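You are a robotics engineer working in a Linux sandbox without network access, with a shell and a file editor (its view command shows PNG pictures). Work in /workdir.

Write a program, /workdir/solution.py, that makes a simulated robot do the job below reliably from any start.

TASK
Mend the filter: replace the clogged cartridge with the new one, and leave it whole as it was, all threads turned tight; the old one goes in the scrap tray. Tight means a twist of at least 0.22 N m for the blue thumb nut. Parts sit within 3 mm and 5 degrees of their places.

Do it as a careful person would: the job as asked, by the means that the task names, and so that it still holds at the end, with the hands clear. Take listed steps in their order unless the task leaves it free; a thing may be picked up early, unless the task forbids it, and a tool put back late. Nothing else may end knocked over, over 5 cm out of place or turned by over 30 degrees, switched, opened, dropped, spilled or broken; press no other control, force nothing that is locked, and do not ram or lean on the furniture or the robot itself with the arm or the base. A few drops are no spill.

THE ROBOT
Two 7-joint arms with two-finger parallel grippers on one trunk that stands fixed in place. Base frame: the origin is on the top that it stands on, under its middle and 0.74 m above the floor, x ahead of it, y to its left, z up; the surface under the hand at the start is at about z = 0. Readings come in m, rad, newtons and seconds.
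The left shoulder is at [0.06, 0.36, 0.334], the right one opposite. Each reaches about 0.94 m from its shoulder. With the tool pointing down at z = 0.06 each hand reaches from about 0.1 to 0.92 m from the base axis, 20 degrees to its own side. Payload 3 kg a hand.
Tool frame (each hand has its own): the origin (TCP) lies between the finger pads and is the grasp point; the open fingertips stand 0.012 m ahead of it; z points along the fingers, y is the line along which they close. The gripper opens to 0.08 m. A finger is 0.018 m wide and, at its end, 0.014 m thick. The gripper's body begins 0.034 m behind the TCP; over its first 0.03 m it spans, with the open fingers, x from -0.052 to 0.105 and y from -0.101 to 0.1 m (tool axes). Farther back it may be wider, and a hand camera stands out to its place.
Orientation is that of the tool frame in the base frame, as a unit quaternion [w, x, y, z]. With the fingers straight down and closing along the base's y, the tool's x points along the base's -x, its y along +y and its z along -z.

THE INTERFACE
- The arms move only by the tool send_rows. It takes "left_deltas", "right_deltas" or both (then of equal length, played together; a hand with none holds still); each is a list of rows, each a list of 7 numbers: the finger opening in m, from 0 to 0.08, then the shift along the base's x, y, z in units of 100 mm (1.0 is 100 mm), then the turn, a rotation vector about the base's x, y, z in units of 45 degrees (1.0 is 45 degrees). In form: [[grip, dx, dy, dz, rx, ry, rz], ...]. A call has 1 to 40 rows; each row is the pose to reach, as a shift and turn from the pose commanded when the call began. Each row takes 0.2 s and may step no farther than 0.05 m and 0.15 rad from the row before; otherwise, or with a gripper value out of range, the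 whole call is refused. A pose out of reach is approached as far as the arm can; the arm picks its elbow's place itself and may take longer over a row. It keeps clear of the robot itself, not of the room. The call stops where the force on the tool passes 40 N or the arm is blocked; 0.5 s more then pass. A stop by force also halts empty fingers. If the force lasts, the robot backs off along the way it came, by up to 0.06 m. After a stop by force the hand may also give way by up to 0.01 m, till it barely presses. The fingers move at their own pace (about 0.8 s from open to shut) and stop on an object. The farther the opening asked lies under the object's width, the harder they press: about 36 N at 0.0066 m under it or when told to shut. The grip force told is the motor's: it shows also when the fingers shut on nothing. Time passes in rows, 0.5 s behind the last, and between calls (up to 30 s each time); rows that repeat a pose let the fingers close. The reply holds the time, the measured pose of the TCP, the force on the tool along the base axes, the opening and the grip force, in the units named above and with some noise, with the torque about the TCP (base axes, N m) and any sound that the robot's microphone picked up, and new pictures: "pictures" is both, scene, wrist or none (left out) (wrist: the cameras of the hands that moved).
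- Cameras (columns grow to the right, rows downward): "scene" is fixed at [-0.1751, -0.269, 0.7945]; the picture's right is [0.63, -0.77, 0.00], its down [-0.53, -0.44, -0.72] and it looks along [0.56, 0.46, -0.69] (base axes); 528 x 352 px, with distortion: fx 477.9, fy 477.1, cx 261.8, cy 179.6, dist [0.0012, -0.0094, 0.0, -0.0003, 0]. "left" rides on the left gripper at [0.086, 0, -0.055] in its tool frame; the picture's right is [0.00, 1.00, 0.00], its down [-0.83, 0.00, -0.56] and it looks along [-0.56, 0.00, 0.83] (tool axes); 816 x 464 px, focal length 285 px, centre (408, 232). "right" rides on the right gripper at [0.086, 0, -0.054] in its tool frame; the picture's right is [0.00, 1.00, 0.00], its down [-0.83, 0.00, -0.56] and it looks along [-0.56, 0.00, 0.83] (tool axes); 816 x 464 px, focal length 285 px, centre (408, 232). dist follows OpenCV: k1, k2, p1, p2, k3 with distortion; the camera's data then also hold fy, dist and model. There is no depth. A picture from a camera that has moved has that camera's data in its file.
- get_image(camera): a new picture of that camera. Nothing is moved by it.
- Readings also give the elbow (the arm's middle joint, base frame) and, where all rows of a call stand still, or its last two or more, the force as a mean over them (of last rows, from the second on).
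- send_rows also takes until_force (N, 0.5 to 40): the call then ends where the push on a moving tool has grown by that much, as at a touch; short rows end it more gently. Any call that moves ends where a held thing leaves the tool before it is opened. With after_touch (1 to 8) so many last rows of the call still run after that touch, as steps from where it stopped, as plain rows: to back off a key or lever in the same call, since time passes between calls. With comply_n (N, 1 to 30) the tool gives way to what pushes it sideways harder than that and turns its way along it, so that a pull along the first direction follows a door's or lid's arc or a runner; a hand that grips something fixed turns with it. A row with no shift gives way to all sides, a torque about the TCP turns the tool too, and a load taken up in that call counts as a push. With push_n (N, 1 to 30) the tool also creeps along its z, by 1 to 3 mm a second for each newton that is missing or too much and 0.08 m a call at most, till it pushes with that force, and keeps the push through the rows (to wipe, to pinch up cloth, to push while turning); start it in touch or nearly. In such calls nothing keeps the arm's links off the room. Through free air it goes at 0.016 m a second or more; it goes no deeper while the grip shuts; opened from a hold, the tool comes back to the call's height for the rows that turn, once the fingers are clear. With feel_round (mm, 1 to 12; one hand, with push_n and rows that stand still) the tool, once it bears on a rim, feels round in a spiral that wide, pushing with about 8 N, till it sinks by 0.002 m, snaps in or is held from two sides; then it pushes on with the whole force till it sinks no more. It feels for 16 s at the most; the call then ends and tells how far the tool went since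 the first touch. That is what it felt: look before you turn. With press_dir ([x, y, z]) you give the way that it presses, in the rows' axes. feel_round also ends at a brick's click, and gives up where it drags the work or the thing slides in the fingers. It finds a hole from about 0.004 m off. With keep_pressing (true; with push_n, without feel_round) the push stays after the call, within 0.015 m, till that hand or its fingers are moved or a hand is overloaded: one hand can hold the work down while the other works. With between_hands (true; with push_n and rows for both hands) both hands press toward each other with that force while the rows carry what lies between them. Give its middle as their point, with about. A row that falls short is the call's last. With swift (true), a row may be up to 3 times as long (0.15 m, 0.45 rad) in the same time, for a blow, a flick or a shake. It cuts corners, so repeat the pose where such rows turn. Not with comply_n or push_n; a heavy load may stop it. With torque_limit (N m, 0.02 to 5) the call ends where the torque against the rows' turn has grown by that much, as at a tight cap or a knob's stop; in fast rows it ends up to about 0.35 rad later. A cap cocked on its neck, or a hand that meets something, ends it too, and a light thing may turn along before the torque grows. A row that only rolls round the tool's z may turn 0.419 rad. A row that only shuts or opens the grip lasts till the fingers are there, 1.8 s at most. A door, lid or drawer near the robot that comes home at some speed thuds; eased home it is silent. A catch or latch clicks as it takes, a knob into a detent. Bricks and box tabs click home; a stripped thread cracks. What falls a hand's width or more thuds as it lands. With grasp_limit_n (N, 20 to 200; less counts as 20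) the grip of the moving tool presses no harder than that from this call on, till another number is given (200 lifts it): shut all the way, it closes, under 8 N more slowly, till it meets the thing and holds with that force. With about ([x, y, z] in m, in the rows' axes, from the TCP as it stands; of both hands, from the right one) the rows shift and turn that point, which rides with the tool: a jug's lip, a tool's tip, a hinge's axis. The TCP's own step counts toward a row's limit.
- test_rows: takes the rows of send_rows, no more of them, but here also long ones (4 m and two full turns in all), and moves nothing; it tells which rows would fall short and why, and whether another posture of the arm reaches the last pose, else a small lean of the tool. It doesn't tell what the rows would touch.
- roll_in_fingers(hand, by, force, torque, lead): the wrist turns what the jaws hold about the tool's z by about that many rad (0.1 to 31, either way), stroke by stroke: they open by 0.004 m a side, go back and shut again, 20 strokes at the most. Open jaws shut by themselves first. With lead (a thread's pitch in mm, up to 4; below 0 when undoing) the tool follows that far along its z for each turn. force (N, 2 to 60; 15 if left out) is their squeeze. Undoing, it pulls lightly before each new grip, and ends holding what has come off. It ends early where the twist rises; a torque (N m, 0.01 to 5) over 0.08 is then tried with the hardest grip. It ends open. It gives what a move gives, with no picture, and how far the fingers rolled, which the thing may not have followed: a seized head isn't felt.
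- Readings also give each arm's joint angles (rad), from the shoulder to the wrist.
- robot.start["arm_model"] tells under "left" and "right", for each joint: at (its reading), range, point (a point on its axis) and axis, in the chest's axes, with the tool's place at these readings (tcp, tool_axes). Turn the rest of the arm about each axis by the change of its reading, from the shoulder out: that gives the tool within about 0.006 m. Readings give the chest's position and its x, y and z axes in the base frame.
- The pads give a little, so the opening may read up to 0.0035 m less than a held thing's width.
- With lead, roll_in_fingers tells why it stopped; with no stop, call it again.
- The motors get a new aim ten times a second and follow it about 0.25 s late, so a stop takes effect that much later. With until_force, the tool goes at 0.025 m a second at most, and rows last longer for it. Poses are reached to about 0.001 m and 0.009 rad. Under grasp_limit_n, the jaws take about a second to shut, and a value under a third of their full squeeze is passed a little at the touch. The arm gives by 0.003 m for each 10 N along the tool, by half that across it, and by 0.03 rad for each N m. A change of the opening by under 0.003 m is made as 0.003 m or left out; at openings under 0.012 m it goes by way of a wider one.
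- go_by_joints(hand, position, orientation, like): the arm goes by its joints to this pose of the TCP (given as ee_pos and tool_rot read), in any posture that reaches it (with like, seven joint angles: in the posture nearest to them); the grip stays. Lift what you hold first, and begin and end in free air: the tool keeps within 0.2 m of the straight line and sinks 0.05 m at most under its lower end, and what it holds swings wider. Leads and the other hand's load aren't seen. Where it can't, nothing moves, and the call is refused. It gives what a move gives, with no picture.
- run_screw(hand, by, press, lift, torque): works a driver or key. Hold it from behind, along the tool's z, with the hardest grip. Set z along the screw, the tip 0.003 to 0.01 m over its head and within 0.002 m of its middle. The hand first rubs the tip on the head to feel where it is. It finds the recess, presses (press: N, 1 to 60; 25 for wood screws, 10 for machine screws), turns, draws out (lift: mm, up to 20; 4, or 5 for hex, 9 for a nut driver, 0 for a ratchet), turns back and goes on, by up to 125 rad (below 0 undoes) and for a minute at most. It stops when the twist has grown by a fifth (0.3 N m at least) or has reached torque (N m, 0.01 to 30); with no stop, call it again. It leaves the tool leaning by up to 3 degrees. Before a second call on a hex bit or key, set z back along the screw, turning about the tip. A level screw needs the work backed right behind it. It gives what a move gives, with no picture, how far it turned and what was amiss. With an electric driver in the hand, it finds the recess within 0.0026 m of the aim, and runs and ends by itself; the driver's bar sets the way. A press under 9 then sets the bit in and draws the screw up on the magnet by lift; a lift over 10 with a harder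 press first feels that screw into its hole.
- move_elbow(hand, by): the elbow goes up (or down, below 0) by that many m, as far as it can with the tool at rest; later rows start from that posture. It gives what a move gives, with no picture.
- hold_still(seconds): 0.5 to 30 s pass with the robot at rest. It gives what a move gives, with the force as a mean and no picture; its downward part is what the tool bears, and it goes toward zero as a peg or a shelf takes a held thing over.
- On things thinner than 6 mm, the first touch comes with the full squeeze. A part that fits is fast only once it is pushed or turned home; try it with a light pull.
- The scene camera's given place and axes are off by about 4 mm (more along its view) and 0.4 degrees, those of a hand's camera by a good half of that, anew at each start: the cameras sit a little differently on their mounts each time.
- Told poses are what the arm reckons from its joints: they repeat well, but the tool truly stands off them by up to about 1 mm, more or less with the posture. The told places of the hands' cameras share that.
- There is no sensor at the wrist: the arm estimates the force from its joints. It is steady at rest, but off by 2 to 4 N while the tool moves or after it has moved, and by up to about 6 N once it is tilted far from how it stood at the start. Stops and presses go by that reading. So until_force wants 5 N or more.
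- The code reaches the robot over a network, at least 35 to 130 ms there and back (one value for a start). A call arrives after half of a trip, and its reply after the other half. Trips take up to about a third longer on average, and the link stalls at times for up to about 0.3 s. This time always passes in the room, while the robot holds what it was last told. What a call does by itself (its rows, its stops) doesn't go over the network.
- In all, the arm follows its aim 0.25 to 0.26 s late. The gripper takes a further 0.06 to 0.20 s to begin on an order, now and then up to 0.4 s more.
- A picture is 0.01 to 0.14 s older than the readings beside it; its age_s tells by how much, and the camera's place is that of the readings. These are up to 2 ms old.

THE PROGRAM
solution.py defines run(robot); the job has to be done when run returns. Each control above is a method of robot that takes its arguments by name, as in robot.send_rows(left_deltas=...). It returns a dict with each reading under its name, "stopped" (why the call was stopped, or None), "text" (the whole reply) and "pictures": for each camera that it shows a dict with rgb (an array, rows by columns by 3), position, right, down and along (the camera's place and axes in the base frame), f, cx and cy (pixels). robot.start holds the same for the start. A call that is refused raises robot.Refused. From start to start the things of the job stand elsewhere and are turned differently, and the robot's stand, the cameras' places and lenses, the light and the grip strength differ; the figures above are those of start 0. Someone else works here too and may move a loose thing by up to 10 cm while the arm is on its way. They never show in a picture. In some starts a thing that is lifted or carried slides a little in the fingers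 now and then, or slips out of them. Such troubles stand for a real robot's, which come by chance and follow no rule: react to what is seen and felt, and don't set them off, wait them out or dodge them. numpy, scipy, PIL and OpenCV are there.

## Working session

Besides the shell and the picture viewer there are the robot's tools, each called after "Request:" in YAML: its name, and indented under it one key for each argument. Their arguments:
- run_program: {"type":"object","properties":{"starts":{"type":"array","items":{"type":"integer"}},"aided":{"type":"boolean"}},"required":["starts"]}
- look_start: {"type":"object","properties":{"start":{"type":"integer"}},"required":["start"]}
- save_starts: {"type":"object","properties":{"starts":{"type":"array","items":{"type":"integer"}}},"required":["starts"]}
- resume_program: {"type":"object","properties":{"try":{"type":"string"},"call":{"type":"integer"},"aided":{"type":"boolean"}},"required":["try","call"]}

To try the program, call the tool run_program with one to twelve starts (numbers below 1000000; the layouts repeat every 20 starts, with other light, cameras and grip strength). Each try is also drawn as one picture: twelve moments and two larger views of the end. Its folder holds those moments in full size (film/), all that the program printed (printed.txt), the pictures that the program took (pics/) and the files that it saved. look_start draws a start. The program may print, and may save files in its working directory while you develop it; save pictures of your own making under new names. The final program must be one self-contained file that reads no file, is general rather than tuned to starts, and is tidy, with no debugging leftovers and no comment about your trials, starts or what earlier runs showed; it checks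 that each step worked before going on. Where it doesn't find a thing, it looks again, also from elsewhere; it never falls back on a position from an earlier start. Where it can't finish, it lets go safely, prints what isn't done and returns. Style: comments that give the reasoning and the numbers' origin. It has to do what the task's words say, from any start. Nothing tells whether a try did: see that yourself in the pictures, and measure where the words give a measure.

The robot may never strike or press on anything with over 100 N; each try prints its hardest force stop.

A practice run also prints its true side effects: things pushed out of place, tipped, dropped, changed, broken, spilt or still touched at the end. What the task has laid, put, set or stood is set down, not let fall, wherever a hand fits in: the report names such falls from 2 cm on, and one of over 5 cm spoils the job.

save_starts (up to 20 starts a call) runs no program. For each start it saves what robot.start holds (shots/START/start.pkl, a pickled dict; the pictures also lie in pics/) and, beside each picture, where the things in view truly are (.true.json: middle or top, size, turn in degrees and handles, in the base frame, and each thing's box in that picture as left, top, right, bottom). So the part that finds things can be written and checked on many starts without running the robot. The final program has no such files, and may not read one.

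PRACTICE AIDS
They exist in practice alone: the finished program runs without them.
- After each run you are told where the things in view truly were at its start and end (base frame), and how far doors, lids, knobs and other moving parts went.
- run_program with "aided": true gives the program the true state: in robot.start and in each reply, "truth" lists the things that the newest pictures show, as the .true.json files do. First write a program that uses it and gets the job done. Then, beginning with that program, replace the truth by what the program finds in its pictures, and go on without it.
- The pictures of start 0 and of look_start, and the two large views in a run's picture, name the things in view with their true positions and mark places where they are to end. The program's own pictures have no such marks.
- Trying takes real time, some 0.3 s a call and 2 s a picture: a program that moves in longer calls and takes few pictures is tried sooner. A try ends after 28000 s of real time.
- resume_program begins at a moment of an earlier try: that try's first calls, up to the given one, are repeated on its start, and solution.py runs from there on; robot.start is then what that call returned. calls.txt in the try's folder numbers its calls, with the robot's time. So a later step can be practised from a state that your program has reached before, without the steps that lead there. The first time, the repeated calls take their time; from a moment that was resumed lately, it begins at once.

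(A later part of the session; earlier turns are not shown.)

```bash
cd /workdir && sed -n 391,780p dev/p3.py; cat dev/wrap2.py dev/x_drop.py dev/lg.sh
```

```text
    def take_stock(self):
        """After a setback: free the hands, then see again where everything is."""
        bench = self.bench
        for hand in (self.hand, self.helper):
            self.missing.update(hand.note_loss())
            if hand.arm.grip == 0 and not hand.part:
                hand.arm.jaws(hand.arm.opening + .012)
        if self.helper.part:
            self.helper_sets_down()
        self.park_helper()
        if self.hand.part:
            self.set_down()
        self.eyes.find_head(self.eyes.look_at(bench.head, .26))
        self.eyes.find_tray(self.eyes.look_at(bench.tray, .26))
        for part in bench.loose_parts():
            self.look_over(part)
        self.doubt = False

    def look_over(self, part):
        """Check that a loose part is where it was; else it counts as missing."""
        last = self.bench.poses[part]
        view = self.eyes.look_at(last)
        pose = track(part, view, last)
        if pose is None:
            self.missing[part] = self.bench.take(part)
        else:
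            self.bench.poses[part] = right_way_up(part, [view], pose)

    def find_missing(self):
        for part, last in list(self.missing.items()):
            self.eyes.search(part, last)
            if part in self.bench.poses:
                del self.missing[part]
        if self.missing:
            raise Lost(' and the '.join(part.name for part in self.missing) + ' cannot be found')

    # ------------------------------------------------------------ picking up and setting down
    def choose_grasp(self, part, uses, without=()):
        """The best grip, as (plan, hold), for the first use that any grip serves. A use judges a hold."""
        options = grasps(self.bench, part, self.bench.obstacles([part, *without]))
        for use in uses:
            unfit = set()
            for plan, hold in options:
                kind = tuple(hold.round(2))    # many grips differ only by a turn about the part's axis
                if kind not in unfit and use(hold):
                    return plan, hold
                unfit.add(kind)
        return None

    def can_set_down(self, part, *choice):
        """The use of setting a part down in that way."""
        return lambda hold: placement(self.bench.without(part), part, hold, *choice)

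    def pick(self, part, plan, hold):
        """Grip a part and lift it, checking on the way down that it is still there."""
        hand, arm, bench, eyes = self.hand, self.arm, self.bench, self.eyes

        def sight(view, least=SEEN):
            found = track(part, view, bench.poses[part], least)
            if found is None:
                raise Setback(f'the {part.name} is no longer where it was')
            return found

        planned = bench.poses[part]
        bench.poses[part] = sight(eyes.look_at(planned, yaw=tool_angles(plan.axes)[0]))
        tcp = plan.tcp + bench.poses[part][:3] - planned[:3]
        hand.travel(Plan(tcp, plan.axes))
        arm.jaws(gape(part))
        sightings = []
        for height, least in ((.04, SEEN), (0, .2)):    # from very near, the dome's outline is faint
            arm.lower(tcp + height * UP)
            sightings.append(sight(eyes.look(), least))
        seen = in_tool(np.mean(sightings, 0), arm.tcp, arm.axes)
        seen[3:] *= np.sign(seen[3:] @ hold[3:])    # of two like ends, the plan says which is the top
        hand.grip(part, seen)
        bench.take(part)
        arm.rise(arm.aim[2] + .01, step=.004)
        hand.rise_clear()

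    def choose_spot(self, keep_clear):
        """Where the held part goes: the clogged cartridge into the tray, and upright if the hold allows."""
        part, hold = self.hand.part, self.hand.hold
        for into_tray in (True, False) if part is OLD else (False,):
            for stance in (UPRIGHT, LYING, UPTURNED):
                for keep in (keep_clear, ()):
                    if plan := placement(self.bench, part, hold, stance, into_tray, keep):
                        return plan, into_tray
        raise Setback(f'there is no room for the {part.name}')

    def set_down(self, keep_clear=()):
        """Set the held part down, and let go only at the touch."""
        hand, bench, part = self.hand, self.bench, self.hand.part
        for _ in range(3):    # till neither the hold nor the tray has changed on the way
            plan, into_tray = self.choose_spot(keep_clear)
            hand.travel(plan)
            hold, tray = hand.hold, bench.tray
            view = self.eyes.check_hold()
            if into_tray:
                self.eyes.find_tray(view)
            if end_shift(part, hand.hold, hold) < .003 and np.hypot(*(bench.tray - tray)[:2]) < .008:
                break
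        hand.travel(plan)
        hand.touch_down(plan)
        bench.poses[part] = bench.resting(part, hand.let_go())
        self.look_over(part)

    def bring_within_grip(self, part, uses):
        """No grip of a part serves these uses. Stand it up, turn it over, lay it elsewhere or clear round it."""
        uses = [*uses, self.can_set_down(part), is_upturned, self.can_set_down(part, LYING)]
        if grasp := self.choose_grasp(part, uses):
            self.pick(part, *grasp)
            return self.turn_over() if is_upturned(grasp[1]) else self.set_down()
        for other in self.bench.loose_parts():
            freed = other is not part and self.choose_grasp(part, uses, without=[other])
            grasp = freed and self.choose_grasp(other, [self.can_set_down(other, UPRIGHT), self.can_set_down(other, LYING)])
            if grasp:
                self.pick(other, *grasp)
                return self.set_down(keep_clear=[footprint(freed[0])])
        raise Lost(f'{part.name} cannot be gripped')

    def turn_over(self):
        """Hand the upturned part to the left hand, which takes it by its top and stands it on the board."""
        hand, helper, part = self.hand, self.helper, self.hand.part
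        hand.travel(Plan(MEETING, DOWN))
        self.eyes.check_hold()
        # The part's top is turned to the left. The right fingers close from above and below it,
        # the left ones from before and behind, so they pass each other.
        upturning = tool_axes(0., wrap(upright_tilt(hand.hold) + np.pi))
        hand.arm.go(MEETING, Rotation.from_rotvec([np.pi / 2, 0, 0]).as_matrix() @ upturning, rest=1)
        pose, axes = hand.pose(), tool_axes(np.pi / 2, np.pi / 2)
        tcp = pose[:3] + (part.height / 2 - part.depth) * pose[3:]
        helper.arm.go(np.array([.44, .36, MEETING[2]]))
        helper.arm.grip = gape(part)
        helper.arm.go(tcp + .08 * pose[3:], axes)
        helper.arm.go(tcp, step=.005, until_force=10)
        helper.grip(part, in_tool(pose, helper.arm.tcp, helper.arm.axes))
        hand.let_go()
        self.helper_sets_down()

    def helper_sets_down(self):
        hand, helper, part = self.hand, self.helper, self.helper.part
        if np.linalg.norm(hand.arm.tcp - helper.arm.tcp) < .15:
            hand.arm.go(hand.arm.aim - [0, .1, 0], step=.02)
        hand.arm.go(WAITING['right'], DOWN)
        helper.arm.go(np.r_[helper.arm.aim[:2], MEETING[2]], DOWN)
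        plan = placement(self.bench, part, helper.hold, side='left')
        if plan is None:
            raise Setback(f'there is no room for the {part.name}')
        helper.travel(plan)
        helper.touch_down(plan)
        self.missing[part] = helper.let_go()
        self.park_helper()

    # ------------------------------------------------------------ taking the filter apart
    def take_off(self, part):
        """Take the top part off the rod and stand it on the board."""
        if part is OLD:
            return self.scrap()
        if part is NUT:
            self.unscrew()
        elif grasp := self.choose_grasp(part, [self.can_set_down(part)]):
            self.pick(part, *grasp)
        else:
            raise Lost(f'{part.name} cannot be gripped')
        # The tall dome must leave the hand room to set the flat plate down.
        spot = PLATE in self.bench.stack and placement(self.bench, PLATE, np.r_[0, 0, PLATE.height / 2, -UP])
        self.set_down(keep_clear=[footprint(spot)] if part is DOME and spot else ())

    def scrap(self):
        self.eyes.find_tray(self.eyes.look_at(self.bench.tray, .26))
        uses = [self.can_set_down(OLD, stance, True) for stance in (UPRIGHT, LYING)]
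        grasp = self.choose_grasp(OLD, uses)
        if grasp is None:
            return self.bring_within_grip(OLD, uses)
        self.pick(OLD, *grasp)
        self.set_down()

    def inspect(self, part, yaw=0.):
        """See how a part sits on the rod. Returns how far it is above its seat."""
        bench, eyes = self.bench, self.eyes
        view = eyes.look_at(bench.head, .215, yaw)
        eyes.find_head(view)
        pose = eyes.on_rod(part, view)
        if pose is None:
            self.missing[part] = bench.take(part)
            raise Setback(f'the {part.name} is not on the rod')
        bench.poses[part] = pose
        return pose[2] - part.height / 2 - part.seat

    def reach_nut(self, wrist):
        """Bring the open fingers round the nut on the rod, with the wrist at that angle.
        Returns how far the nut is above its seat."""
        arm, bench = self.arm, self.bench
        gap = self.inspect(NUT, bearing(bench.head) - wrist)
        tcp = np.r_[bench.head[:2], NUT.seat + gap + NUT.height - NUT.depth]
        arm.go(np.r_[tcp[:2], arm.aim[2]])
        arm.roll(arm.wrist - wrist)
        arm.jaws(.05)
        arm.lower_exactly(tcp)
        if track(NUT, self.eyes.look(), bench.poses[NUT]) is None:
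            raise Setback('the thumb nut is no longer where it was')
        return gap

    def unscrew(self):
        """Undo the nut stroke by stroke, following its thread, and lift it off once it is free."""
        hand, arm = self.hand, self.arm
        foot = NUT.seat + self.reach_nut(WRIST_STOPS[1] - .28)
        for _ in range(12):
            arm.jaws(0.)
            arm.roll(STROKE, STROKE_RISE)
            foot += STROKE_RISE
            if foot > THREAD_START - .0007:
                # While the thread holds, the arm gives to a pull of 4 mm: that takes 13 N,
                # and the filter weighs 18 N.
                before = arm.tcp[2]
                arm.rise(arm.aim[2] + .004, rest=1)
                if arm.tcp[2] - before > .0022 and arm.force[2] > -8:
                    hand.grip(NUT, np.r_[0, 0, NUT.height / 2 - NUT.depth, -UP])
                    self.bench.take(NUT)
                    return hand.rise_clear()
                arm.rise(arm.aim[2] - .004)
            arm.jaws(.046)
            arm.roll(-STROKE)
        raise Setback('the thumb nut does not come off')

    # ------------------------------------------------------------ building it up again
    def put_on(self, part):
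        grasp = self.choose_grasp(part, [fits_over_rod])
        if grasp is None:
            return self.bring_within_grip(part, [fits_over_rod])
        self.pick(part, *grasp)
        if not (self.thread_on() or self.thread_on()):
            raise Setback(f'the {part.name} does not go down the rod')
        self.bench.stack.append(part)
        self.bench.poses[part] = np.r_[self.hand.let_go()[:3], UP]

    def thread_on(self):
        """Lower the held part over the rod. Returns whether it got all the way down."""
        hand, arm, bench, part = self.hand, self.arm, self.bench, self.hand.part
        seat = THREAD_START if part is NUT else part.seat

        def on_rod(foot, yaw):
            return hand.carrying(np.r_[bench.head[:2], foot], yaw)

        room = bench.room(*on_rod(seat, YAWS), gape(part), bench.obstacles(at_rod=True))
        yaw = YAWS[np.argmax(np.minimum(room, AMPLE_ROOM) - .004 * np.abs(YAWS))]
        hand.travel(on_rod(seat, yaw))
        place, quality = refine([self.eyes.check_hold()], self.eyes.head_as_seen(), bench.head, (.002, .002, .02))
        if quality < SEEN or not fits_over_rod(hand.hold):
            raise Setback(f'the filter has moved, or the {part.name} has turned in the fingers')
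        bench.move_head(place)
        # The tight places: the rod's tip for the flat parts, the last 25 mm for the long ones.
        long = part.height > .05
        arm.go(*on_rod(ROD_TOP + .012, yaw), step=.005)
        arm.lower_exactly(on_rod(seat + .028 if long else ROD_TOP + .003, yaw).tcp)
        if self.sink(seat) < .0015:
            return True
        self.eyes.check_hold()    # a part that has slid in the fingers only seems to be caught
        return self.peck(seat) if long else hand.foot_height() - seat < .005 or self.feel(seat)

    def sink(self, seat):
        """Go down gently to the touch. Returns how far the held part's foot is still above its seat."""
        gap = self.hand.foot_height() - seat
        self.arm.move(self.arm.aim - (gap + .004) * UP, step=.0015, until_force=6)
        return self.hand.foot_height() - seat

    def feel(self, seat):
        """The rod's tip and the step under its thread catch a flat part 10 mm or more above its seat.
        A steady push mostly slides it off them. Else it feels round, which may drag the filter a little."""
        still = np.zeros((4, 3))
        for spiral in ({}, {'feel_round': 3}) * 3:
            self.arm.send(still, still, push_n=6, press_dir=[0, 0, -1], **spiral)
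            if self.hand.foot_height() - seat < .005 or self.sink(seat) < .005:
                return True
        return False

    def peck(self, seat):
        """A long part would swing in the fingers if it were rubbed round. It is lifted off
        where it catches, and tried again a little to the side."""
        hand, arm, part = self.hand, self.arm, self.hand.part
        shifts = np.vstack([radius * plan_axes(np.arange(count) * 2 * np.pi / count)[0]
                            for radius, count in ((.0011, 6), (.0022, 9))])
        gap = hand.foot_height() - seat
        for _ in range(3):    # the dome can catch at the rod's tip, the cup's rim and the rod's step
            if gap < .0015:
                return True
            caught, start = gap, Plan(arm.aim + .002 * UP, arm.aim_axes)
            # At the cup's rim the dome's top is on the rod already: only its foot may go sideways.
            at_rim = part is DOME and .004 < gap < .012
            top = in_base(hand.hold, *start)[:3] + part.height / 2 * UP
            for shift in shifts:
                swing = Rotation.from_rotvec(np.cross(shift, UP) / part.height * at_rim).as_matrix()
                arm.go(arm.aim + .002 * UP)
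                arm.go(top + swing @ (start.tcp - top) if at_rim else start.tcp + shift, swing @ start.axes)
                gap = self.sink(seat)
                if gap < max(caught - .0015, .0015):
                    break
            else:
                break
        return gap < .0035    # so near its seat, the look that follows decides

    def finish(self, part):
        """Make sure that the part on top of the rod sits right; the nut is screwed tight first."""
        if part is NUT:
            self.screw_down()
        gap = self.inspect(part)
        if gap < (.002 if part in (DOME, NUT) else .003):    # the dome can catch only 3 mm above its seat
            return True
        print(f'The {part.name} sits {gap * 1000:.1f} mm too high, so it comes off again.')
        self.sound -= part is NUT    # the dome under it is in doubt too
        return False

    def screw_down(self):
        arm, wound_back = self.arm, WRIST_STOPS[0] + .3
        gap = self.reach_nut(wound_back)
        seated = arm.aim - gap * UP
        for _ in range(16):
            arm.jaws(0.)
            # The torque stop comes late in fast strokes, so the last 2.8 mm are turned at half speed.
            pace, limit = (.41, .5) if gap > .0028 else (.2, .3)
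            sinking, wrist = STROKE_RISE * (gap > -.0005), arm.wrist
            stopped = arm.roll(-STROKE, -sinking, pace, torque_limit=limit)
            gap -= sinking * (arm.wrist - wrist) / STROKE
            arm.jaws(.046)
            if stopped:
                arm.go(seated + gap * UP, tool_axes(tool_angles(arm.axes)[0]))
                if self.tighten():
                    return
            arm.roll(arm.wrist - wound_back)
        raise Setback('the thumb nut does not draw tight')

    def tighten(self):
        """A moving arm's torque reading is rough, so the twist is tried in small steps, each read at
        rest: from that reading, and from the tool's lag behind its aim, which is 0.03 rad for each N m."""
        arm, twists = self.arm, [0]
        arm.roll(arm.wrist + 1.)
        arm.jaws(0.)
        while len(twists) < 14 and min(twists[-2:]) < TIGHT and twists[-1] < .65:
            arm.roll(-np.radians(4))
            lag = Rotation.from_matrix(arm.axes @ arm.aim_axes.T).as_rotvec()[2]
            twists.append((lag / .03 + arm.torque[2]) / 2)
        arm.jaws(.046)
        if twists[-1] >= TIGHT:
            print(f'The thumb nut is tight, at about {twists[-1]:.2f} N m.')
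        return twists[-1] >= TIGHT

    def leave(self, hand):
        """End with an empty hand, clear of the work. A part that is still held is set down first,
        if need be wherever it first bears."""
        arm = hand.arm
        hand.note_loss()
        if hand.part:
            with suppress(Setback):
                self.set_down() if hand is self.hand else self.helper_sets_down()
        if hand.part:
            with suppress(Setback):
                arm.move(arm.aim * [1, 1, 0], step=.005, until_force=6)
            hand.let_go()
        if arm.grip == 0:
            arm.jaws(arm.opening + .012)
        arm.rise(max(arm.aim[2], .3), step=.02)


def is_upturned(hold):
    return hold[5] > .7


def run(robot):
    job, done = Job(robot), False
    try:
        done = job.run()
    except Lost as why:
        print(f'The {why}.')
    for hand in (job.helper, job.hand):
        try:
            job.leave(hand)
        except Setback as why:
            print(f'The {hand.arm.side} hand could not get clear: {why}.')
    if done:
        print('The filter is mended, and the clogged cartridge is in the tray.')
    else:
        undone = [f'fitting the {part.name}' for part in WHOLE[job.sound:]]
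        undone += [] if job.bench.in_tray(OLD) else ['scrapping the clogged cartridge']
        print('Not done:', ', '.join(undone))


# ---- development wrapper (never part of the final file) ----
import pickle as _pk, time as _tm, traceback as _tb, sys as _sys, builtins as _b
_run = run
_T0 = _tm.time()
DEV = {'truth': {}, 'n': 0, 'state': {}, 'log': None, 'calls': 0, 'job': None}
_SHORT = {'blue thumb nut': 'nut', 'filter dome': 'dome', 'pressure plate': 'plate', 'clogged cartridge': 'old', 'new cartridge': 'new', 'filter head': 'head', 'scrap tray': 'tray', 'filter board': 'board'}
def LOG(*a):
    if DEV['log'] is None: DEV['log'] = open('log.txt', 'w')
    _b.print(*a, file=DEV['log'], flush=True)
def print(*a):
    LOG('PRINT', *a); t = ' '.join(map(str, a)); DEV.setdefault('said', []).append(t[:40])
    if DEV['said'].count(t[:40]) <= 3: _b.print(f"#{DEV['calls']}", t.split('; the commanded')[0])
def _who(depth):
    fr = _sys._getframe(depth); who = []
    while fr and fr.f_code.co_name not in ('run', 'step'):
        who.append(fr.f_code.co_name); fr = fr.f_back
    return who
_refine = refine
def refine(views, model, guess, spread, *a, **k):
    x, q = _refine(views, model, guess, spread, *a, **k); w = _who(2)
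    if w and w[0] not in ('<listcomp>', 'best_fit', 'candidates'):
        LOG(f"      fit {'<'.join(w[:3])} q={q:.2f} x={np.round(x[:3] * 1000, 1).tolist()} {np.round(x[3:], 3).tolist()} d={np.round((x - guess)[:3] * 1000, 1).tolist()}")
    return x, q
_best = best_fit
def best_fit(views, model, guesses, spread):
    x, q = _best(views, model, guesses, spread)
    if x is not None: LOG(f"      best {'<'.join(_who(2)[:3])} q={q:.2f} x={np.round(x[:3] * 1000, 1).tolist()} {np.round(x[3:], 3).tolist()} d={np.round((x - guesses[0])[:3] * 1000, 1).tolist()}")
    return x, q
_init = Job.__init__
def _init2(self, robot): _init(self, robot); DEV['job'] = self
Job.__init__ = _init2
def _snapshot():
    j = DEV['job']
    if j is None: return None
    b = j.bench
    return dict(board=b.board, tray=b.tray, head=b.head, stack=[p.name for p in b.stack], poses={p.name: v.copy() for p, v in b.poses.items()}, mount=j.eyes.mount, held=j.hand.part and j.hand.part.name, hold=j.hand.hold, sound=j.sound, missing={p.name: v for p, v in j.missing.items()}, grip=j.arm.grip)
class _Spy:
    def __init__(s, robot):
        s.r = robot; s.start = robot.start; s.Refused = robot.Refused; s.told = {}
        s.eat(robot.start)
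    def eat(s, r):
        DEV['state'].update({k: v for k, v in r.items() if k not in ('pictures', 'arm_model', 'truth')})
        out = []
        for t in r.get('truth', []) or []:
            n = _SHORT.get(t['name'])
            if n and 'centre' in t:
                DEV['truth'][n] = t
                o = s.told.get(n)
                if o is not None and (np.abs(np.array(o['centre']) - t['centre']).max() > .0015 or abs(o['tilt'] - t['tilt']) > 1.5 or (n in ('head', 'tray') and abs(o['yaw'] - t['yaw']) > 1.5)):
                    out.append(f"{n}={t['centre']} tilt {t['tilt']} yaw {t['yaw']}"); s.told[n] = t
                elif o is None: s.told[n] = t
        return out
    def __getattr__(s, name):
        f = getattr(s.r, name)
        def call(**kw):
            who = [w for w in _who(2) if w not in ('send', 'move', 'look')]
            try: r = f(**kw)
            except s.Refused as e:
                print('   REFUSED', name, e); raise
            DEV['calls'] += 1
            ch = s.eat(r); S = DEV['state']
            if name == 'get_image':
                DEV['n'] += 1; cam = kw['camera']
                _pk.dump({'pic': r['pictures'][cam], 'r': dict(S), 'truth': dict(DEV['truth']), 'cam': cam, 'call': DEV['calls'], 'job': _snapshot()}, open(f"shot_{DEV['n']:03d}_{'-'.join(who[:3])}.pkl", 'wb'))
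                LOG(f"  #{DEV['calls']} shot {DEV['n']} {'<'.join(who[:4])}", *(['||'] + ch if ch else []))
                return r
            h = 'left' if 'left_deltas' in kw or kw.get('hand') == 'left' else 'right'
            ex = [l.split('; the commanded')[0] for l in r['text'].split('\n') if not l.startswith(('left_', 'right_', 'chest', 't:', 'stops so far', 'head pan', 'left joints', 'right joints'))]
            q = S[h + '_joint angles']
            LOG(f"  #{DEV['calls']} t={S['t']:.0f}/{_tm.time() - _T0:.0f} {h[0]} {'<'.join(who[:4])} p={np.round(np.array(S[h + '_ee_pos']) * 1000, 1).tolist()} F={[float(f) for f in S[h + '_contact_force']]} Tz={S[h + '_torque'][2]} w={S[h + '_gripper_width']} q4={q[3]:.2f} q7={q[6]:.2f}", *ex, *(['||'] + ch if ch else []))
            return r
        return call
def run(robot):
    try: _run(_Spy(robot))
    except Exception: print('CRASH', _tb.format_exc()[-900:])
    _b.print(f"t={DEV['state']['t']:.0f} real={_tm.time() - _T0:.0f} calls={DEV['calls']}")


# ---- recovery practice (development only): the harness itself lets go of a carried part now and then ----
_S = dict(left=None, part=None, drops=0, rng=None)
_send = Arm.send
def _send2(self, shifts, turns, **options):
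    j = DEV['job']
    if _S['rng'] is None: _S['rng'] = np.random.default_rng(int(self.robot.start['pictures']['right']['rgb'].sum()))
    rng = _S['rng']
    if self.side != 'right' or not j.hand.part:
        if self.side == 'right': _S['part'] = None
        return _send(self, shifts, turns, **options)
    if _S['part'] is not j.hand.part:
        _S['part'] = j.hand.part
        _S['left'] = int(rng.integers(8, 40)) if rng.random() < .35 and _S['drops'] < 3 else None
    if _S['left'] is None: return _send(self, shifts, turns, **options)
    if _S['left'] >= len(shifts) or 'push_n' in options:
        _S['left'] -= len(shifts); _S['left'] = max(_S['left'], 0)
        return _send(self, shifts, turns, **options)
    k = _S['left']; _S['left'] = None; _S['drops'] += 1
    n = min(len(shifts), k + 3)
    rows = np.column_stack([np.where(np.arange(n) >= k, min(.08, 2 * j.hand.part.radius + .012), 0), np.divide(shifts[:n], .1), np.divide(turns[:n], np.pi / 4)])
    self.robot.send_rows(right_deltas=rows.tolist(), pictures='none')
    self.robot.hold_still(seconds=1.)
    self.read(self.robot.send_rows(right_deltas=[[0] * 7], pictures='none'))
    self.aim, self.aim_axes = self.tcp, self.axes
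    t = DEV['truth'].get(_SHORT[{'dome': 'filter dome', 'thumb nut': 'blue thumb nut'}.get(j.hand.part.name, j.hand.part.name)], {})
    _b.print(f"#{DEV['calls']} DROP {j.hand.part.name} from {self.tcp.round(2).tolist()} -> {t.get('centre')} tilt {t.get('tilt')}")
    LOG('PRINT DROP', j.hand.part.name)
    if self.is_empty(): raise Setback('x')
    raise Setback('regripped')
Arm.send = _send2
#!/bin/sh
# usage: lg.sh run from to
awk -v a=$2 -v b=$3 '{ if (match($0, /^  #[0-9]+/)) { n = substr($0, 4, RLENGTH-3)+0 } if (n>=a && n<=b) print }' runs/$1/log.txt | sed -e 's/stopped in row/row/; s/ (right hand)//; s/^ *//; s/, /,/g' | cut -c1-${4:-210}
```

```bash
cd /workdir && cat dev/p1.py dev/p2.py dev/p3.py > solution.py && python -c "import solution" && awk 'length > 120 {print FILENAME": "FNR": "length}' dev/p1.py dev/p2.py dev/p3.py; grep -n "open(\|truth\|DEV" solution.py; ls runs | tail -30
```

```text
dev/p1.py: 95: 121
dev/p3.py: 505: 124
016_start5
016_start7
016_start9
017_start10
018_start9
019_start9
020_start40
020_start41
020_start42
020_start44
020_start46
020_start48
020_start51
020_start52
020_start53
020_start54
020_start55
020_start57
021_start60
021_start61
021_start62
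021_start63
021_start65
021_start67
021_start69
021_start70
021_start73
021_start76
021_start78
021_start79
```

Request:
run_program:
  starts: [100,101,102,103,104,105,106,107,108,109,110,111]

```text
start 100: the program ran to its end; ended at 530 s after 292 calls; force stops 0; side effects: none; picture: runs/022_start100/film.png
truly, at the start (base frame, m): filter head middle [0.294, 0.206, 0.092], turned -81.0 degrees; new cartridge middle [0.319, -0.058, 0.048], turned 34.0 degrees; pressure plate middle [0.294, 0.206, 0.143], turned -81.0 degrees; filter dome middle [0.294, 0.206, 0.108], turned -81.0 degrees; blue thumb nut middle [0.294, 0.206, 0.164], turned -81.0 degrees; clogged cartridge middle [0.294, 0.206, 0.098], turned -81.0 degrees; scrap tray top [0.321, 0.455, 0.013], turned 90.0 degrees; scrap tray middle [0.321, 0.455, 0.024], turned -90.0 degrees; filter leaflet middle [0.59, 0.04, 0.133], turned -90.0 degrees; filter board middle [0.321, 0.23, 0.005], turned -90.0 degrees
truly, at the end (base frame, m): filter head middle [0.295, 0.206, 0.092], turned -81.0 degrees; new cartridge middle [0.295, 0.206, 0.098], turned -146.0 degrees; pressure plate middle [0.295, 0.206, 0.143], turned -97.0 degrees; filter dome middle [0.295, 0.206, 0.107], turned -82.0 degrees; blue thumb nut middle [0.295, 0.206, 0.164], turned -132.0 degrees; clogged cartridge middle [0.345, 0.456, 0.052], turned 159.0 degrees; scrap tray top [0.321, 0.455, 0.013], turned 90.0 degrees; filter board middle [0.321, 0.23, 0.005], turned -90.0 degrees; scrap tray middle [0.321, 0.455, 0.024], turned -90.0 degrees; folded orange t-shirt middle [0.301, 0.89, 0.031], turned -89.0 degrees; folded orange t-shirt middle [0.311, 0.894, 0.01], turned -91.0 degrees; black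 peg middle [0.557, 0.84, 0.008], turned -82.0 degrees; teal peg middle [0.557, 0.905, 0.008], turned -96.0 degrees
The thumb nut is tight, at about 0.55 N m.
The filter is mended, and the clogged cartridge is in the tray.

start 101: the program ran to its end; ended at 502 s after 296 calls; force stops 0; side effects: none; picture: runs/022_start101/film.png
truly, at the start (base frame, m): filter head middle [0.399, 0.076, 0.092], turned -120.0 degrees; new cartridge middle [0.354, -0.197, 0.048], turned -169.0 degrees; pressure plate middle [0.399, 0.076, 0.143], turned -120.0 degrees; filter dome middle [0.399, 0.076, 0.108], turned -120.0 degrees; blue thumb nut middle [0.399, 0.076, 0.164], turned -120.0 degrees; clogged cartridge middle [0.399, 0.076, 0.098], turned -120.0 degrees; scrap tray top [0.357, 0.28, 0.013], turned 92.0 degrees; scrap tray middle [0.357, 0.28, 0.024], turned -88.0 degrees; filter leaflet middle [0.64, -0.159, 0.133], turned -88.0 degrees; filter board middle [0.366, 0.055, 0.005], turned -88.0 degrees
truly, at the end (base frame, m): filter head middle [0.399, 0.076, 0.092], turned -120.0 degrees; new cartridge middle [0.4, 0.077, 0.098], turned -124.0 degrees; pressure plate middle [0.4, 0.077, 0.143], turned -113.0 degrees; filter dome middle [0.4, 0.077, 0.107], turned -119.0 degrees; blue thumb nut middle [0.399, 0.076, 0.164], turned -140.0 degrees; clogged cartridge middle [0.355, 0.276, 0.052], turned -119.0 degrees; scrap tray middle [0.357, 0.28, 0.024], turned -88.0 degrees; folded orange t-shirt middle [0.351, 0.74, 0.031], turned -89.0 degrees; folded orange t-shirt middle [0.361, 0.744, 0.01], turned -91.0 degrees; filter board middle [0.367, 0.055, 0.005], turned -88.0 degrees; orange t-shirt middle [0.104, 0.784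, 0.036], its own corners (two of the hem, then the upper outer ends) [[0.025, 0.78, 0.005], [0.097, 0.788, 0.005], [0.153, 0.686, 0.005], [0.049, 0.861, 0.005]], the middle of its top edge [0.188, 0.761, 0.009], 20% lying open; black peg middle [0.607, 0.69, 0.008], turned -82.0 degrees; teal peg middle [0.607, 0.755, 0.008], turned -96.0 degrees; peg tin middle [0.606, 0.85, 0.028], turned 90.0 degrees
Setback: the fingers are empty.
The thumb nut is tight, at about 0.69 N m.
The filter is mended, and the clogged cartridge is in the tray.

start 102: the program ran to its end; ended at 604 s after 350 calls; force stops 0; side effects: none; picture: runs/022_start102/film.png
truly, at the start (base frame, m): filter head middle [0.333, -0.076, 0.092], turned -103.0 degrees; new cartridge middle [0.354, -0.244, 0.048], turned -145.0 degrees; pressure plate middle [0.333, -0.076, 0.143], turned -103.0 degrees; filter dome middle [0.333, -0.076, 0.108], turned -103.0 degrees; blue thumb nut middle [0.333, -0.076, 0.164], turned -103.0 degrees; clogged cartridge middle [0.333, -0.076, 0.098], turned -103.0 degrees; scrap tray top [0.356, 0.22, 0.013], turned 93.0 degrees; filter leaflet middle [0.638, -0.308, 0.133], turned -90.0 degrees; filter board middle [0.367, -0.004, 0.005], turned -87.0 degrees; scrap tray middle [0.356, 0.22, 0.024], turned -87.0 degrees
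truly, at the end (base frame, m): filter head middle [0.334, -0.076, 0.092], turned -103.0 degrees; new cartridge middle [0.335, -0.075, 0.098], turned -160.0 degrees; pressure plate middle [0.335, -0.076, 0.143], turned -156.0 degrees; filter dome middle [0.335, -0.076, 0.107], turned -102.0 degrees; blue thumb nut middle [0.334, -0.076, 0.164], turned -116.0 degrees; clogged cartridge middle [0.353, 0.218, 0.052], turned -103.0 degrees; scrap tray top [0.356, 0.22, 0.013], turned 93.0 degrees; scrap tray middle [0.356, 0.22, 0.024], turned -87.0 degrees; folded orange t-shirt middle [0.351, 0.64, 0.031], turned -89.0 degrees; folded orange t-shirt middle [0.361, 0.644, 0.01], turned -91.0 degrees; filter board middle [0.367, -0.004, 0.005], turned -87.0 degrees; peg tin middle [0.606, 0.75, 0.028], turned 90.0 degrees; teal peg middle [0.607, 0.655, 0.008], turned -96.0 degrees; black peg middle [0.607, 0.59, 0.008], turned -82.0 degrees
Setback: the pressure plate is no longer where it was.
The thumb nut is tight, at about 0.51 N m.
The filter is mended, and the clogged cartridge is in the tray.

start 103: the program ran to its end; ended at 529 s after 307 calls; force stops 0; side effects: none; picture: runs/022_start103/film.png
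truly, at the start (base frame, m): filter head middle [0.406, 0.194, 0.092], turned -79.0 degrees; new cartridge middle [0.413, -0.06, 0.048], turned -137.0 degrees; pressure plate middle [0.406, 0.194, 0.143], turned -79.0 degrees; filter dome middle [0.406, 0.194, 0.108], turned -79.0 degrees; blue thumb nut middle [0.406, 0.194, 0.164], turned -79.0 degrees; clogged cartridge middle [0.406, 0.194, 0.098], turned -79.0 degrees; scrap tray top [0.368, 0.396, 0.013], turned 87.0 degrees; scrap tray middle [0.368, 0.396, 0.024], turned -93.0 degrees; filter leaflet middle [0.634, -0.134, 0.133], turned -94.0 degrees
truly, at the end (base frame, m): filter head middle [0.406, 0.193, 0.092], turned -79.0 degrees; new cartridge middle [0.407, 0.193, 0.098], turned -137.0 degrees; pressure plate middle [0.407, 0.193, 0.143], turned -78.0 degrees; filter dome middle [0.407, 0.193, 0.107], turned -79.0 degrees; blue thumb nut middle [0.406, 0.193, 0.164], turned -124.0 degrees; clogged cartridge middle [0.366, 0.395, 0.052], turned 161.0 degrees; scrap tray top [0.368, 0.396, 0.013], turned 87.0 degrees; scrap tray middle [0.368, 0.396, 0.024], turned -93.0 degrees; filter board middle [0.358, 0.171, 0.005], turned -93.0 degrees; folded orange t-shirt middle [0.351, 0.84, 0.031], turned -89.0 degrees; folded orange t-shirt middle [0.361, 0.844, 0.01], turned -91.0 degrees; black peg middle [0.607, 0.79, 0.008], turned -82.0 degrees; orange t-shirt middle [0.104, 0.884, 0.036], its own corners (two of the hem, then the upper outer ends) [[0.025, 0.88, 0.005], [0.097, 0.888, 0.005], [0.153, 0.786, 0.005], [0.049, 0.961, 0.005]], the middle of its top edge [0.188, 0.861, 0.009], 20% lying open; teal peg middle [0.607, 0.855, 0.008], turned -96.0 degrees; white wash basket middle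 [0.101, 0.875, 0.04], turned -90.0 degrees
The thumb nut is tight, at about 0.57 N m.
The filter is mended, and the clogged cartridge is in the tray.

start 104: the program ran to its end; ended at 556 s after 313 calls; force stops 0; side effects: none; picture: runs/022_start104/film.png
truly, at the start (base frame, m): filter head middle [0.306, 0.066, 0.092], turned -76.0 degrees; new cartridge middle [0.355, -0.173, 0.048], turned 36.0 degrees; pressure plate middle [0.306, 0.066, 0.143], turned -76.0 degrees; filter dome middle [0.306, 0.066, 0.108], turned -76.0 degrees; blue thumb nut middle [0.306, 0.066, 0.164], turned -76.0 degrees; clogged cartridge middle [0.306, 0.066, 0.098], turned -76.0 degrees; scrap tray top [0.357, 0.271, 0.013], turned 90.0 degrees; scrap tray middle [0.357, 0.271, 0.024], turned -90.0 degrees; filter board middle [0.356, 0.046, 0.005], turned -90.0 degrees; filter leaflet middle [0.63, -0.227, 0.133], turned -87.0 degrees
truly, at the end (base frame, m): filter head middle [0.307, 0.066, 0.092], turned -76.0 degrees; new cartridge middle [0.308, 0.066, 0.098], turned 36.0 degrees; pressure plate middle [0.307, 0.066, 0.143], turned -68.0 degrees; filter dome middle [0.307, 0.066, 0.107], turned -91.0 degrees; blue thumb nut middle [0.307, 0.066, 0.164], turned -128.0 degrees; clogged cartridge middle [0.356, 0.271, 0.052], turned 119.0 degrees; scrap tray top [0.357, 0.27, 0.013], turned 90.0 degrees; scrap tray middle [0.357, 0.27, 0.024], turned -90.0 degrees; folded orange t-shirt middle [0.351, 0.74, 0.031], turned -89.0 degrees; folded orange t-shirt middle [0.361, 0.744, 0.01], turned -91.0 degrees; filter board middle [0.357, 0.045, 0.005], turned -90.0 degrees; black peg middle [0.607, 0.69, 0.008], turned -82.0 degrees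; teal peg middle [0.607, 0.755, 0.008], turned -96.0 degrees; peg tin middle [0.606, 0.85, 0.028], turned 90.0 degrees
The thumb nut is tight, at about 0.50 N m.
The filter is mended, and the clogged cartridge is in the tray.

start 105: the program ran to its end; ended at 490 s after 293 calls; force stops 0; side effects: none; picture: runs/022_start105/film.png
truly, at the start (base frame, m): filter head middle [0.373, 0.018, 0.092], turned -142.0 degrees; new cartridge middle [0.436, -0.274, 0.048], turned 25.0 degrees; pressure plate middle [0.373, 0.018, 0.143], turned -142.0 degrees; filter dome middle [0.373, 0.018, 0.108], turned -142.0 degrees; blue thumb nut middle [0.373, 0.018, 0.164], turned -142.0 degrees; clogged cartridge middle [0.373, 0.018, 0.098], turned -142.0 degrees; scrap tray top [0.371, 0.201, 0.013], turned 89.0 degrees; filter leaflet middle [0.634, -0.276, 0.133], turned -92.0 degrees; scrap tray middle [0.371, 0.201, 0.024], turned -91.0 degrees; filter board middle [0.365, -0.024, 0.005], turned -91.0 degrees
truly, at the end (base frame, m): filter head middle [0.374, 0.018, 0.092], turned -142.0 degrees; new cartridge middle [0.375, 0.019, 0.098], turned 40.0 degrees; pressure plate middle [0.374, 0.019, 0.143], turned -143.0 degrees; filter dome middle [0.375, 0.018, 0.107], turned -143.0 degrees; blue thumb nut middle [0.374, 0.018, 0.164], turned 172.0 degrees; clogged cartridge middle [0.369, 0.199, 0.052], turned -142.0 degrees; scrap tray top [0.371, 0.201, 0.013], turned 89.0 degrees; scrap tray middle [0.371, 0.201, 0.024], turned -91.0 degrees; folded orange t-shirt middle [0.351, 0.64, 0.031], turned -89.0 degrees; folded orange t-shirt middle [0.361, 0.644, 0.01], turned -91.0 degrees; filter board middle [0.365, -0.024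, 0.005], turned -91.0 degrees; orange t-shirt middle [0.104, 0.684, 0.036], its own corners (two of the hem, then the upper outer ends) [[0.025, 0.68, 0.005], [0.097, 0.688, 0.005], [0.153, 0.586, 0.005], [0.049, 0.761, 0.005]], the middle of its top edge [0.188, 0.661, 0.009], 20% lying open; peg tin middle [0.606, 0.75, 0.028], turned 90.0 degrees; white wash basket middle [0.101, 0.675, 0.04], turned -90.0 degrees; teal peg middle [0.607, 0.655, 0.008], turned -96.0 degrees; black peg middle [0.607, 0.59, 0.008], turned -82.0 degrees
The thumb nut is tight, at about 0.67 N m.
The filter is mended, and the clogged cartridge is in the tray.

start 106: the program ran to its end; ended at 514 s after 290 calls; force stops 0; side effects: none; picture: runs/022_start106/film.png
truly, at the start (base frame, m): filter head middle [0.392, 0.002, 0.092], turned -84.0 degrees; new cartridge middle [0.404, -0.266, 0.048], turned -70.0 degrees; pressure plate middle [0.392, 0.002, 0.143], turned -84.0 degrees; filter dome middle [0.392, 0.002, 0.108], turned -84.0 degrees; blue thumb nut middle [0.392, 0.002, 0.164], turned -84.0 degrees; clogged cartridge middle [0.392, 0.002, 0.098], turned -84.0 degrees; scrap tray top [0.35, 0.213, 0.013], turned 92.0 degrees; scrap tray middle [0.35, 0.213, 0.024], turned -88.0 degrees; filter leaflet middle [0.624, -0.251, 0.133], turned -90.0 degrees; filter board middle [0.359, -0.011, 0.005], turned -88.0 degrees
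truly, at the end (base frame, m): filter head middle [0.391, 0.002, 0.092], turned -84.0 degrees; new cartridge middle [0.391, 0.003, 0.098], turned -40.0 degrees; pressure plate middle [0.391, 0.002, 0.143], turned -84.0 degrees; filter dome middle [0.391, 0.002, 0.107], turned -84.0 degrees; blue thumb nut middle [0.391, 0.002, 0.164], turned -109.0 degrees; clogged cartridge middle [0.347, 0.211, 0.052], turned -84.0 degrees; scrap tray top [0.35, 0.213, 0.013], turned 92.0 degrees; scrap tray middle [0.35, 0.213, 0.024], turned -88.0 degrees; folded orange t-shirt middle [0.351, 0.64, 0.031], turned -89.0 degrees; folded orange t-shirt middle [0.361, 0.644, 0.01], turned -91.0 degrees; filter board middle [0.359, -0.012, 0.005], turned -88.0 degrees; orange t-shirt middle [0.104, 0.684, 0.036], its own corners (two of the hem, then the upper outer ends) [[0.025, 0.68, 0.005], [0.097, 0.688, 0.005], [0.153, 0.586, 0.005], [0.049, 0.761, 0.005]], the middle of its top edge [0.188, 0.661, 0.009], 20% lying open; peg tin middle [0.606, 0.75, 0.028], turned 90.0 degrees; white wash basket middle [0.101, 0.675, 0.04], turned -90.0 degrees; teal peg middle [0.607, 0.655, 0.008], turned -96.0 degrees; black peg middle [0.607, 0.59, 0.008], turned -82.0 degrees
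The thumb nut is tight, at about 0.72 N m.
The filter is mended, and the clogged cartridge is in the tray.

start 107: the program ran to its end; ended at 336 s after 194 calls; force stops 0; side effects: none; picture: runs/022_start107/film.png
truly, at the start (base frame, m): filter head middle [0.344, 0.009, 0.092], turned -41.0 degrees; new cartridge middle [0.347, -0.294, 0.048], turned 115.0 degrees; pressure plate middle [0.344, 0.009, 0.143], turned -41.0 degrees; filter dome middle [0.344, 0.009, 0.108], turned -41.0 degrees; blue thumb nut middle [0.344, 0.009, 0.164], turned -41.0 degrees; clogged cartridge middle [0.344, 0.009, 0.098], turned -41.0 degrees; scrap tray top [0.371, 0.205, 0.013], turned 90.0 degrees; scrap tray middle [0.371, 0.205, 0.024], turned -90.0 degrees; filter leaflet middle [0.645, -0.205, 0.133], turned -89.0 degrees; filter board middle [0.371, -0.02, 0.005], turned -90.0 degrees
truly, at the end (base frame, m): filter head middle [0.344, 0.009, 0.092], turned -41.0 degrees; new cartridge middle [0.259, -0.316, 0.029], turned 170.0 degrees; pressure plate middle [0.358, -0.139, 0.015], turned 61.0 degrees; filter dome middle [0.455, 0.076, 0.058], turned -176.0 degrees; blue thumb nut middle [0.273, -0.08, 0.017], turned -7.0 degrees; clogged cartridge middle [0.373, 0.204, 0.052], turned 61.0 degrees; scrap tray top [0.371, 0.205, 0.013], turned 90.0 degrees; folded orange t-shirt middle [0.351, 0.64, 0.031], turned -89.0 degrees; folded orange t-shirt middle [0.361, 0.644, 0.01], turned -91.0 degrees; filter leaflet middle [0.645, -0.205, 0.133], turned -89.0 degrees; peg tin middle [0.606, 0.75, 0.028], turned 90.0 degrees; teal peg middle [0.607, 0.655, 0.008], turned -96.0 degrees; filter board middle [0.371, -0.02, 0.005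], turned -90.0 degrees; black peg middle [0.607, 0.59, 0.008], turned -82.0 degrees
Setback: the fingers are empty.
Setback: the fingers are empty.
The new cartridge cannot be gripped.
Not done: fitting the new cartridge, fitting the pressure plate, fitting the dome, fitting the thumb nut

start 108: the program ran to its end; ended at 534 s after 312 calls; force stops 0; side effects: none; picture: runs/022_start108/film.png
truly, at the start (base frame, m): filter head middle [0.374, 0.021, 0.092], turned -96.0 degrees; new cartridge middle [0.36, -0.195, 0.048], turned 18.0 degrees; pressure plate middle [0.374, 0.021, 0.143], turned -96.0 degrees; filter dome middle [0.374, 0.021, 0.108], turned -96.0 degrees; blue thumb nut middle [0.374, 0.021, 0.164], turned -96.0 degrees; clogged cartridge middle [0.374, 0.021, 0.098], turned -96.0 degrees; scrap tray top [0.353, 0.275, 0.013], turned 93.0 degrees; filter leaflet middle [0.636, -0.18, 0.133], turned -90.0 degrees; scrap tray middle [0.353, 0.275, 0.024], turned -87.0 degrees; filter board middle [0.366, 0.051, 0.005], turned -87.0 degrees
truly, at the end (base frame, m): filter head middle [0.374, 0.023, 0.092], turned -96.0 degrees; new cartridge middle [0.375, 0.022, 0.098], turned 77.0 degrees; pressure plate middle [0.374, 0.023, 0.143], turned -114.0 degrees; filter dome middle [0.374, 0.023, 0.107], turned -97.0 degrees; blue thumb nut middle [0.374, 0.023, 0.164], turned -141.0 degrees; clogged cartridge middle [0.351, 0.277, 0.052], turned -96.0 degrees; scrap tray middle [0.353, 0.277, 0.024], turned -87.0 degrees; folded orange t-shirt middle [0.351, 0.74, 0.031], turned -89.0 degrees; folded orange t-shirt middle [0.361, 0.744, 0.01], turned -91.0 degrees; filter board middle [0.366, 0.052, 0.005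], turned -87.0 degrees; black peg middle [0.607, 0.69, 0.008], turned -82.0 degrees; white wash basket middle [0.101, 0.775, 0.04], turned -90.0 degrees; teal peg middle [0.607, 0.755, 0.008], turned -96.0 degrees; peg tin middle [0.606, 0.85, 0.028], turned 90.0 degrees
The thumb nut is tight, at about 0.57 N m.
The filter is mended, and the clogged cartridge is in the tray.

start 109: the program ran to its end; ended at 492 s after 287 calls; force stops 0; side effects: none; picture: runs/022_start109/film.png
truly, at the start (base frame, m): filter head middle [0.32, 0.072, 0.092], turned -78.0 degrees; new cartridge middle [0.39, -0.227, 0.048], turned -117.0 degrees; pressure plate middle [0.32, 0.072, 0.143], turned -78.0 degrees; filter dome middle [0.32, 0.072, 0.108], turned -78.0 degrees; blue thumb nut middle [0.32, 0.072, 0.164], turned -78.0 degrees; clogged cartridge middle [0.32, 0.072, 0.098], turned -78.0 degrees; scrap tray top [0.362, 0.285, 0.013], turned 93.0 degrees; scrap tray middle [0.362, 0.285, 0.024], turned -87.0 degrees; filter leaflet middle [0.636, -0.18, 0.133], turned -90.0 degrees; filter board middle [0.373, 0.06, 0.005], turned -87.0 degrees
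truly, at the end (base frame, m): filter head middle [0.32, 0.072, 0.092], turned -79.0 degrees; new cartridge middle [0.32, 0.072, 0.098], turned -118.0 degrees; pressure plate middle [0.32, 0.071, 0.143], turned -78.0 degrees; filter dome middle [0.32, 0.072, 0.107], turned -139.0 degrees; blue thumb nut middle [0.32, 0.072, 0.164], turned -121.0 degrees; clogged cartridge middle [0.361, 0.285, 0.052], turned -93.0 degrees; scrap tray top [0.362, 0.285, 0.013], turned 93.0 degrees; scrap tray middle [0.362, 0.285, 0.024], turned -87.0 degrees; folded orange t-shirt middle [0.351, 0.74, 0.031], turned -89.0 degrees; folded orange t-shirt middle [0.361, 0.744, 0.01], turned -91.0 degrees; filter board middle [0.373, 0.06, 0.005], turned -87.0 degrees; black peg middle [0.607, 0.69, 0.008], turned -82.0 degrees; teal peg middle [0.607, 0.755, 0.008], turned -96.0 degrees; peg tin middle [0.606, 0.85, 0.028], turned 90.0 degrees
The thumb nut is tight, at about 0.54 N m.
The filter is mended, and the clogged cartridge is in the tray.

start 110: the program ran to its end; ended at 519 s after 295 calls; force stops 0; side effects: none; picture: runs/022_start110/film.png
truly, at the start (base frame, m): filter head middle [0.326, 0.05, 0.092], turned -92.0 degrees; new cartridge middle [0.341, -0.168, 0.048], turned 109.0 degrees; pressure plate middle [0.326, 0.05, 0.143], turned -92.0 degrees; filter dome middle [0.326, 0.05, 0.108], turned -92.0 degrees; blue thumb nut middle [0.326, 0.05, 0.164], turned -92.0 degrees; clogged cartridge middle [0.326, 0.05, 0.098], turned -92.0 degrees; scrap tray top [0.373, 0.266, 0.013], turned 90.0 degrees; scrap tray middle [0.373, 0.266, 0.024], turned -90.0 degrees; filter leaflet middle [0.633, -0.173, 0.133], turned -92.0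 degrees; filter board middle [0.374, 0.041, 0.005], turned -90.0 degrees
truly, at the end (base frame, m): filter head middle [0.326, 0.05, 0.092], turned -92.0 degrees; new cartridge middle [0.326, 0.05, 0.098], turned 124.0 degrees; pressure plate middle [0.326, 0.05, 0.143], turned -92.0 degrees; filter dome middle [0.326, 0.05, 0.107], turned -92.0 degrees; blue thumb nut middle [0.326, 0.05, 0.164], turned -137.0 degrees; clogged cartridge middle [0.374, 0.266, 0.052], turned -92.0 degrees; scrap tray top [0.373, 0.266, 0.013], turned 90.0 degrees; scrap tray middle [0.373, 0.266, 0.024], turned -90.0 degrees; folded orange t-shirt middle [0.351, 0.74, 0.031], turned -89.0 degrees; folded orange t-shirt middle [0.361, 0.744, 0.01], turned -91.0 degrees; filter board middle [0.374, 0.041, 0.005], turned -90.0 degrees; black peg middle [0.607, 0.69, 0.008], turned -82.0 degrees; teal peg middle [0.607, 0.755, 0.008], turned -96.0 degrees; peg tin middle [0.606, 0.85, 0.028], turned 90.0 degrees
The thumb nut is tight, at about 0.45 N m.
The filter is mended, and the clogged cartridge is in the tray.

start 111: the program ran to its end; ended at 570 s after 347 calls; force stops 1, the hardest at 40 N; side effects: none; picture: runs/022_start111/film.png
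truly, at the start (base frame, m): filter head middle [0.31, 0.011, 0.092], turned -91.0 degrees; new cartridge middle [0.41, -0.292, 0.048], turned 112.0 degrees; pressure plate middle [0.31, 0.011, 0.143], turned -91.0 degrees; filter dome middle [0.31, 0.011, 0.108], turned -91.0 degrees; blue thumb nut middle [0.31, 0.011, 0.164], turned -91.0 degrees; clogged cartridge middle [0.31, 0.011, 0.098], turned -91.0 degrees; scrap tray top [0.371, 0.205, 0.013], turned 90.0 degrees; scrap tray middle [0.371, 0.205, 0.024], turned -90.0 degrees; filter board middle [0.371, -0.02, 0.005], turned -90.0 degrees; filter leaflet middle [0.628, -0.289, 0.133], turned -93.0 degrees
truly, at the end (base frame, m): filter head middle [0.31, 0.011, 0.092], turned -91.0 degrees; new cartridge middle [0.311, 0.01, 0.098], turned 111.0 degrees; pressure plate middle [0.311, 0.01, 0.143], turned 102.0 degrees; filter dome middle [0.311, 0.01, 0.107], turned -91.0 degrees; blue thumb nut middle [0.31, 0.011, 0.164], turned -145.0 degrees; clogged cartridge middle [0.369, 0.203, 0.052], turned -91.0 degrees; scrap tray top [0.371, 0.205, 0.013], turned 90.0 degrees; scrap tray middle [0.371, 0.205, 0.024], turned -90.0 degrees; folded orange t-shirt middle [0.351, 0.64, 0.031], turned -89.0 degrees; folded orange t-shirt middle [0.361, 0.644, 0.01], turned -91.0 degrees; filter board middle [0.371, -0.02, 0.005], turned -90.0 degrees; orange t-shirt middle [0.104, 0.684, 0.036], its own corners (two of the hem, then the upper outer ends) [[0.025, 0.68, 0.005], [0.097, 0.688, 0.005], [0.153, 0.586, 0.005], [0.049, 0.761, 0.005]], the middle of its top edge [0.188, 0.661, 0.009], 20% lying open; white wash basket middle [0.101, 0.675, 0.04], turned -90.0 degrees; peg tin middle [0.606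, 0.75, 0.028], turned 90.0 degrees; teal peg middle [0.607, 0.655, 0.008], turned -96.0 degrees; black peg middle [0.607, 0.59, 0.008], turned -82.0 degrees
Setback: the pressure plate is no longer where it was.
The thumb nut is tight, at about 1.03 N m.
The filter is mended, and the clogged cartridge is in the tray.
```

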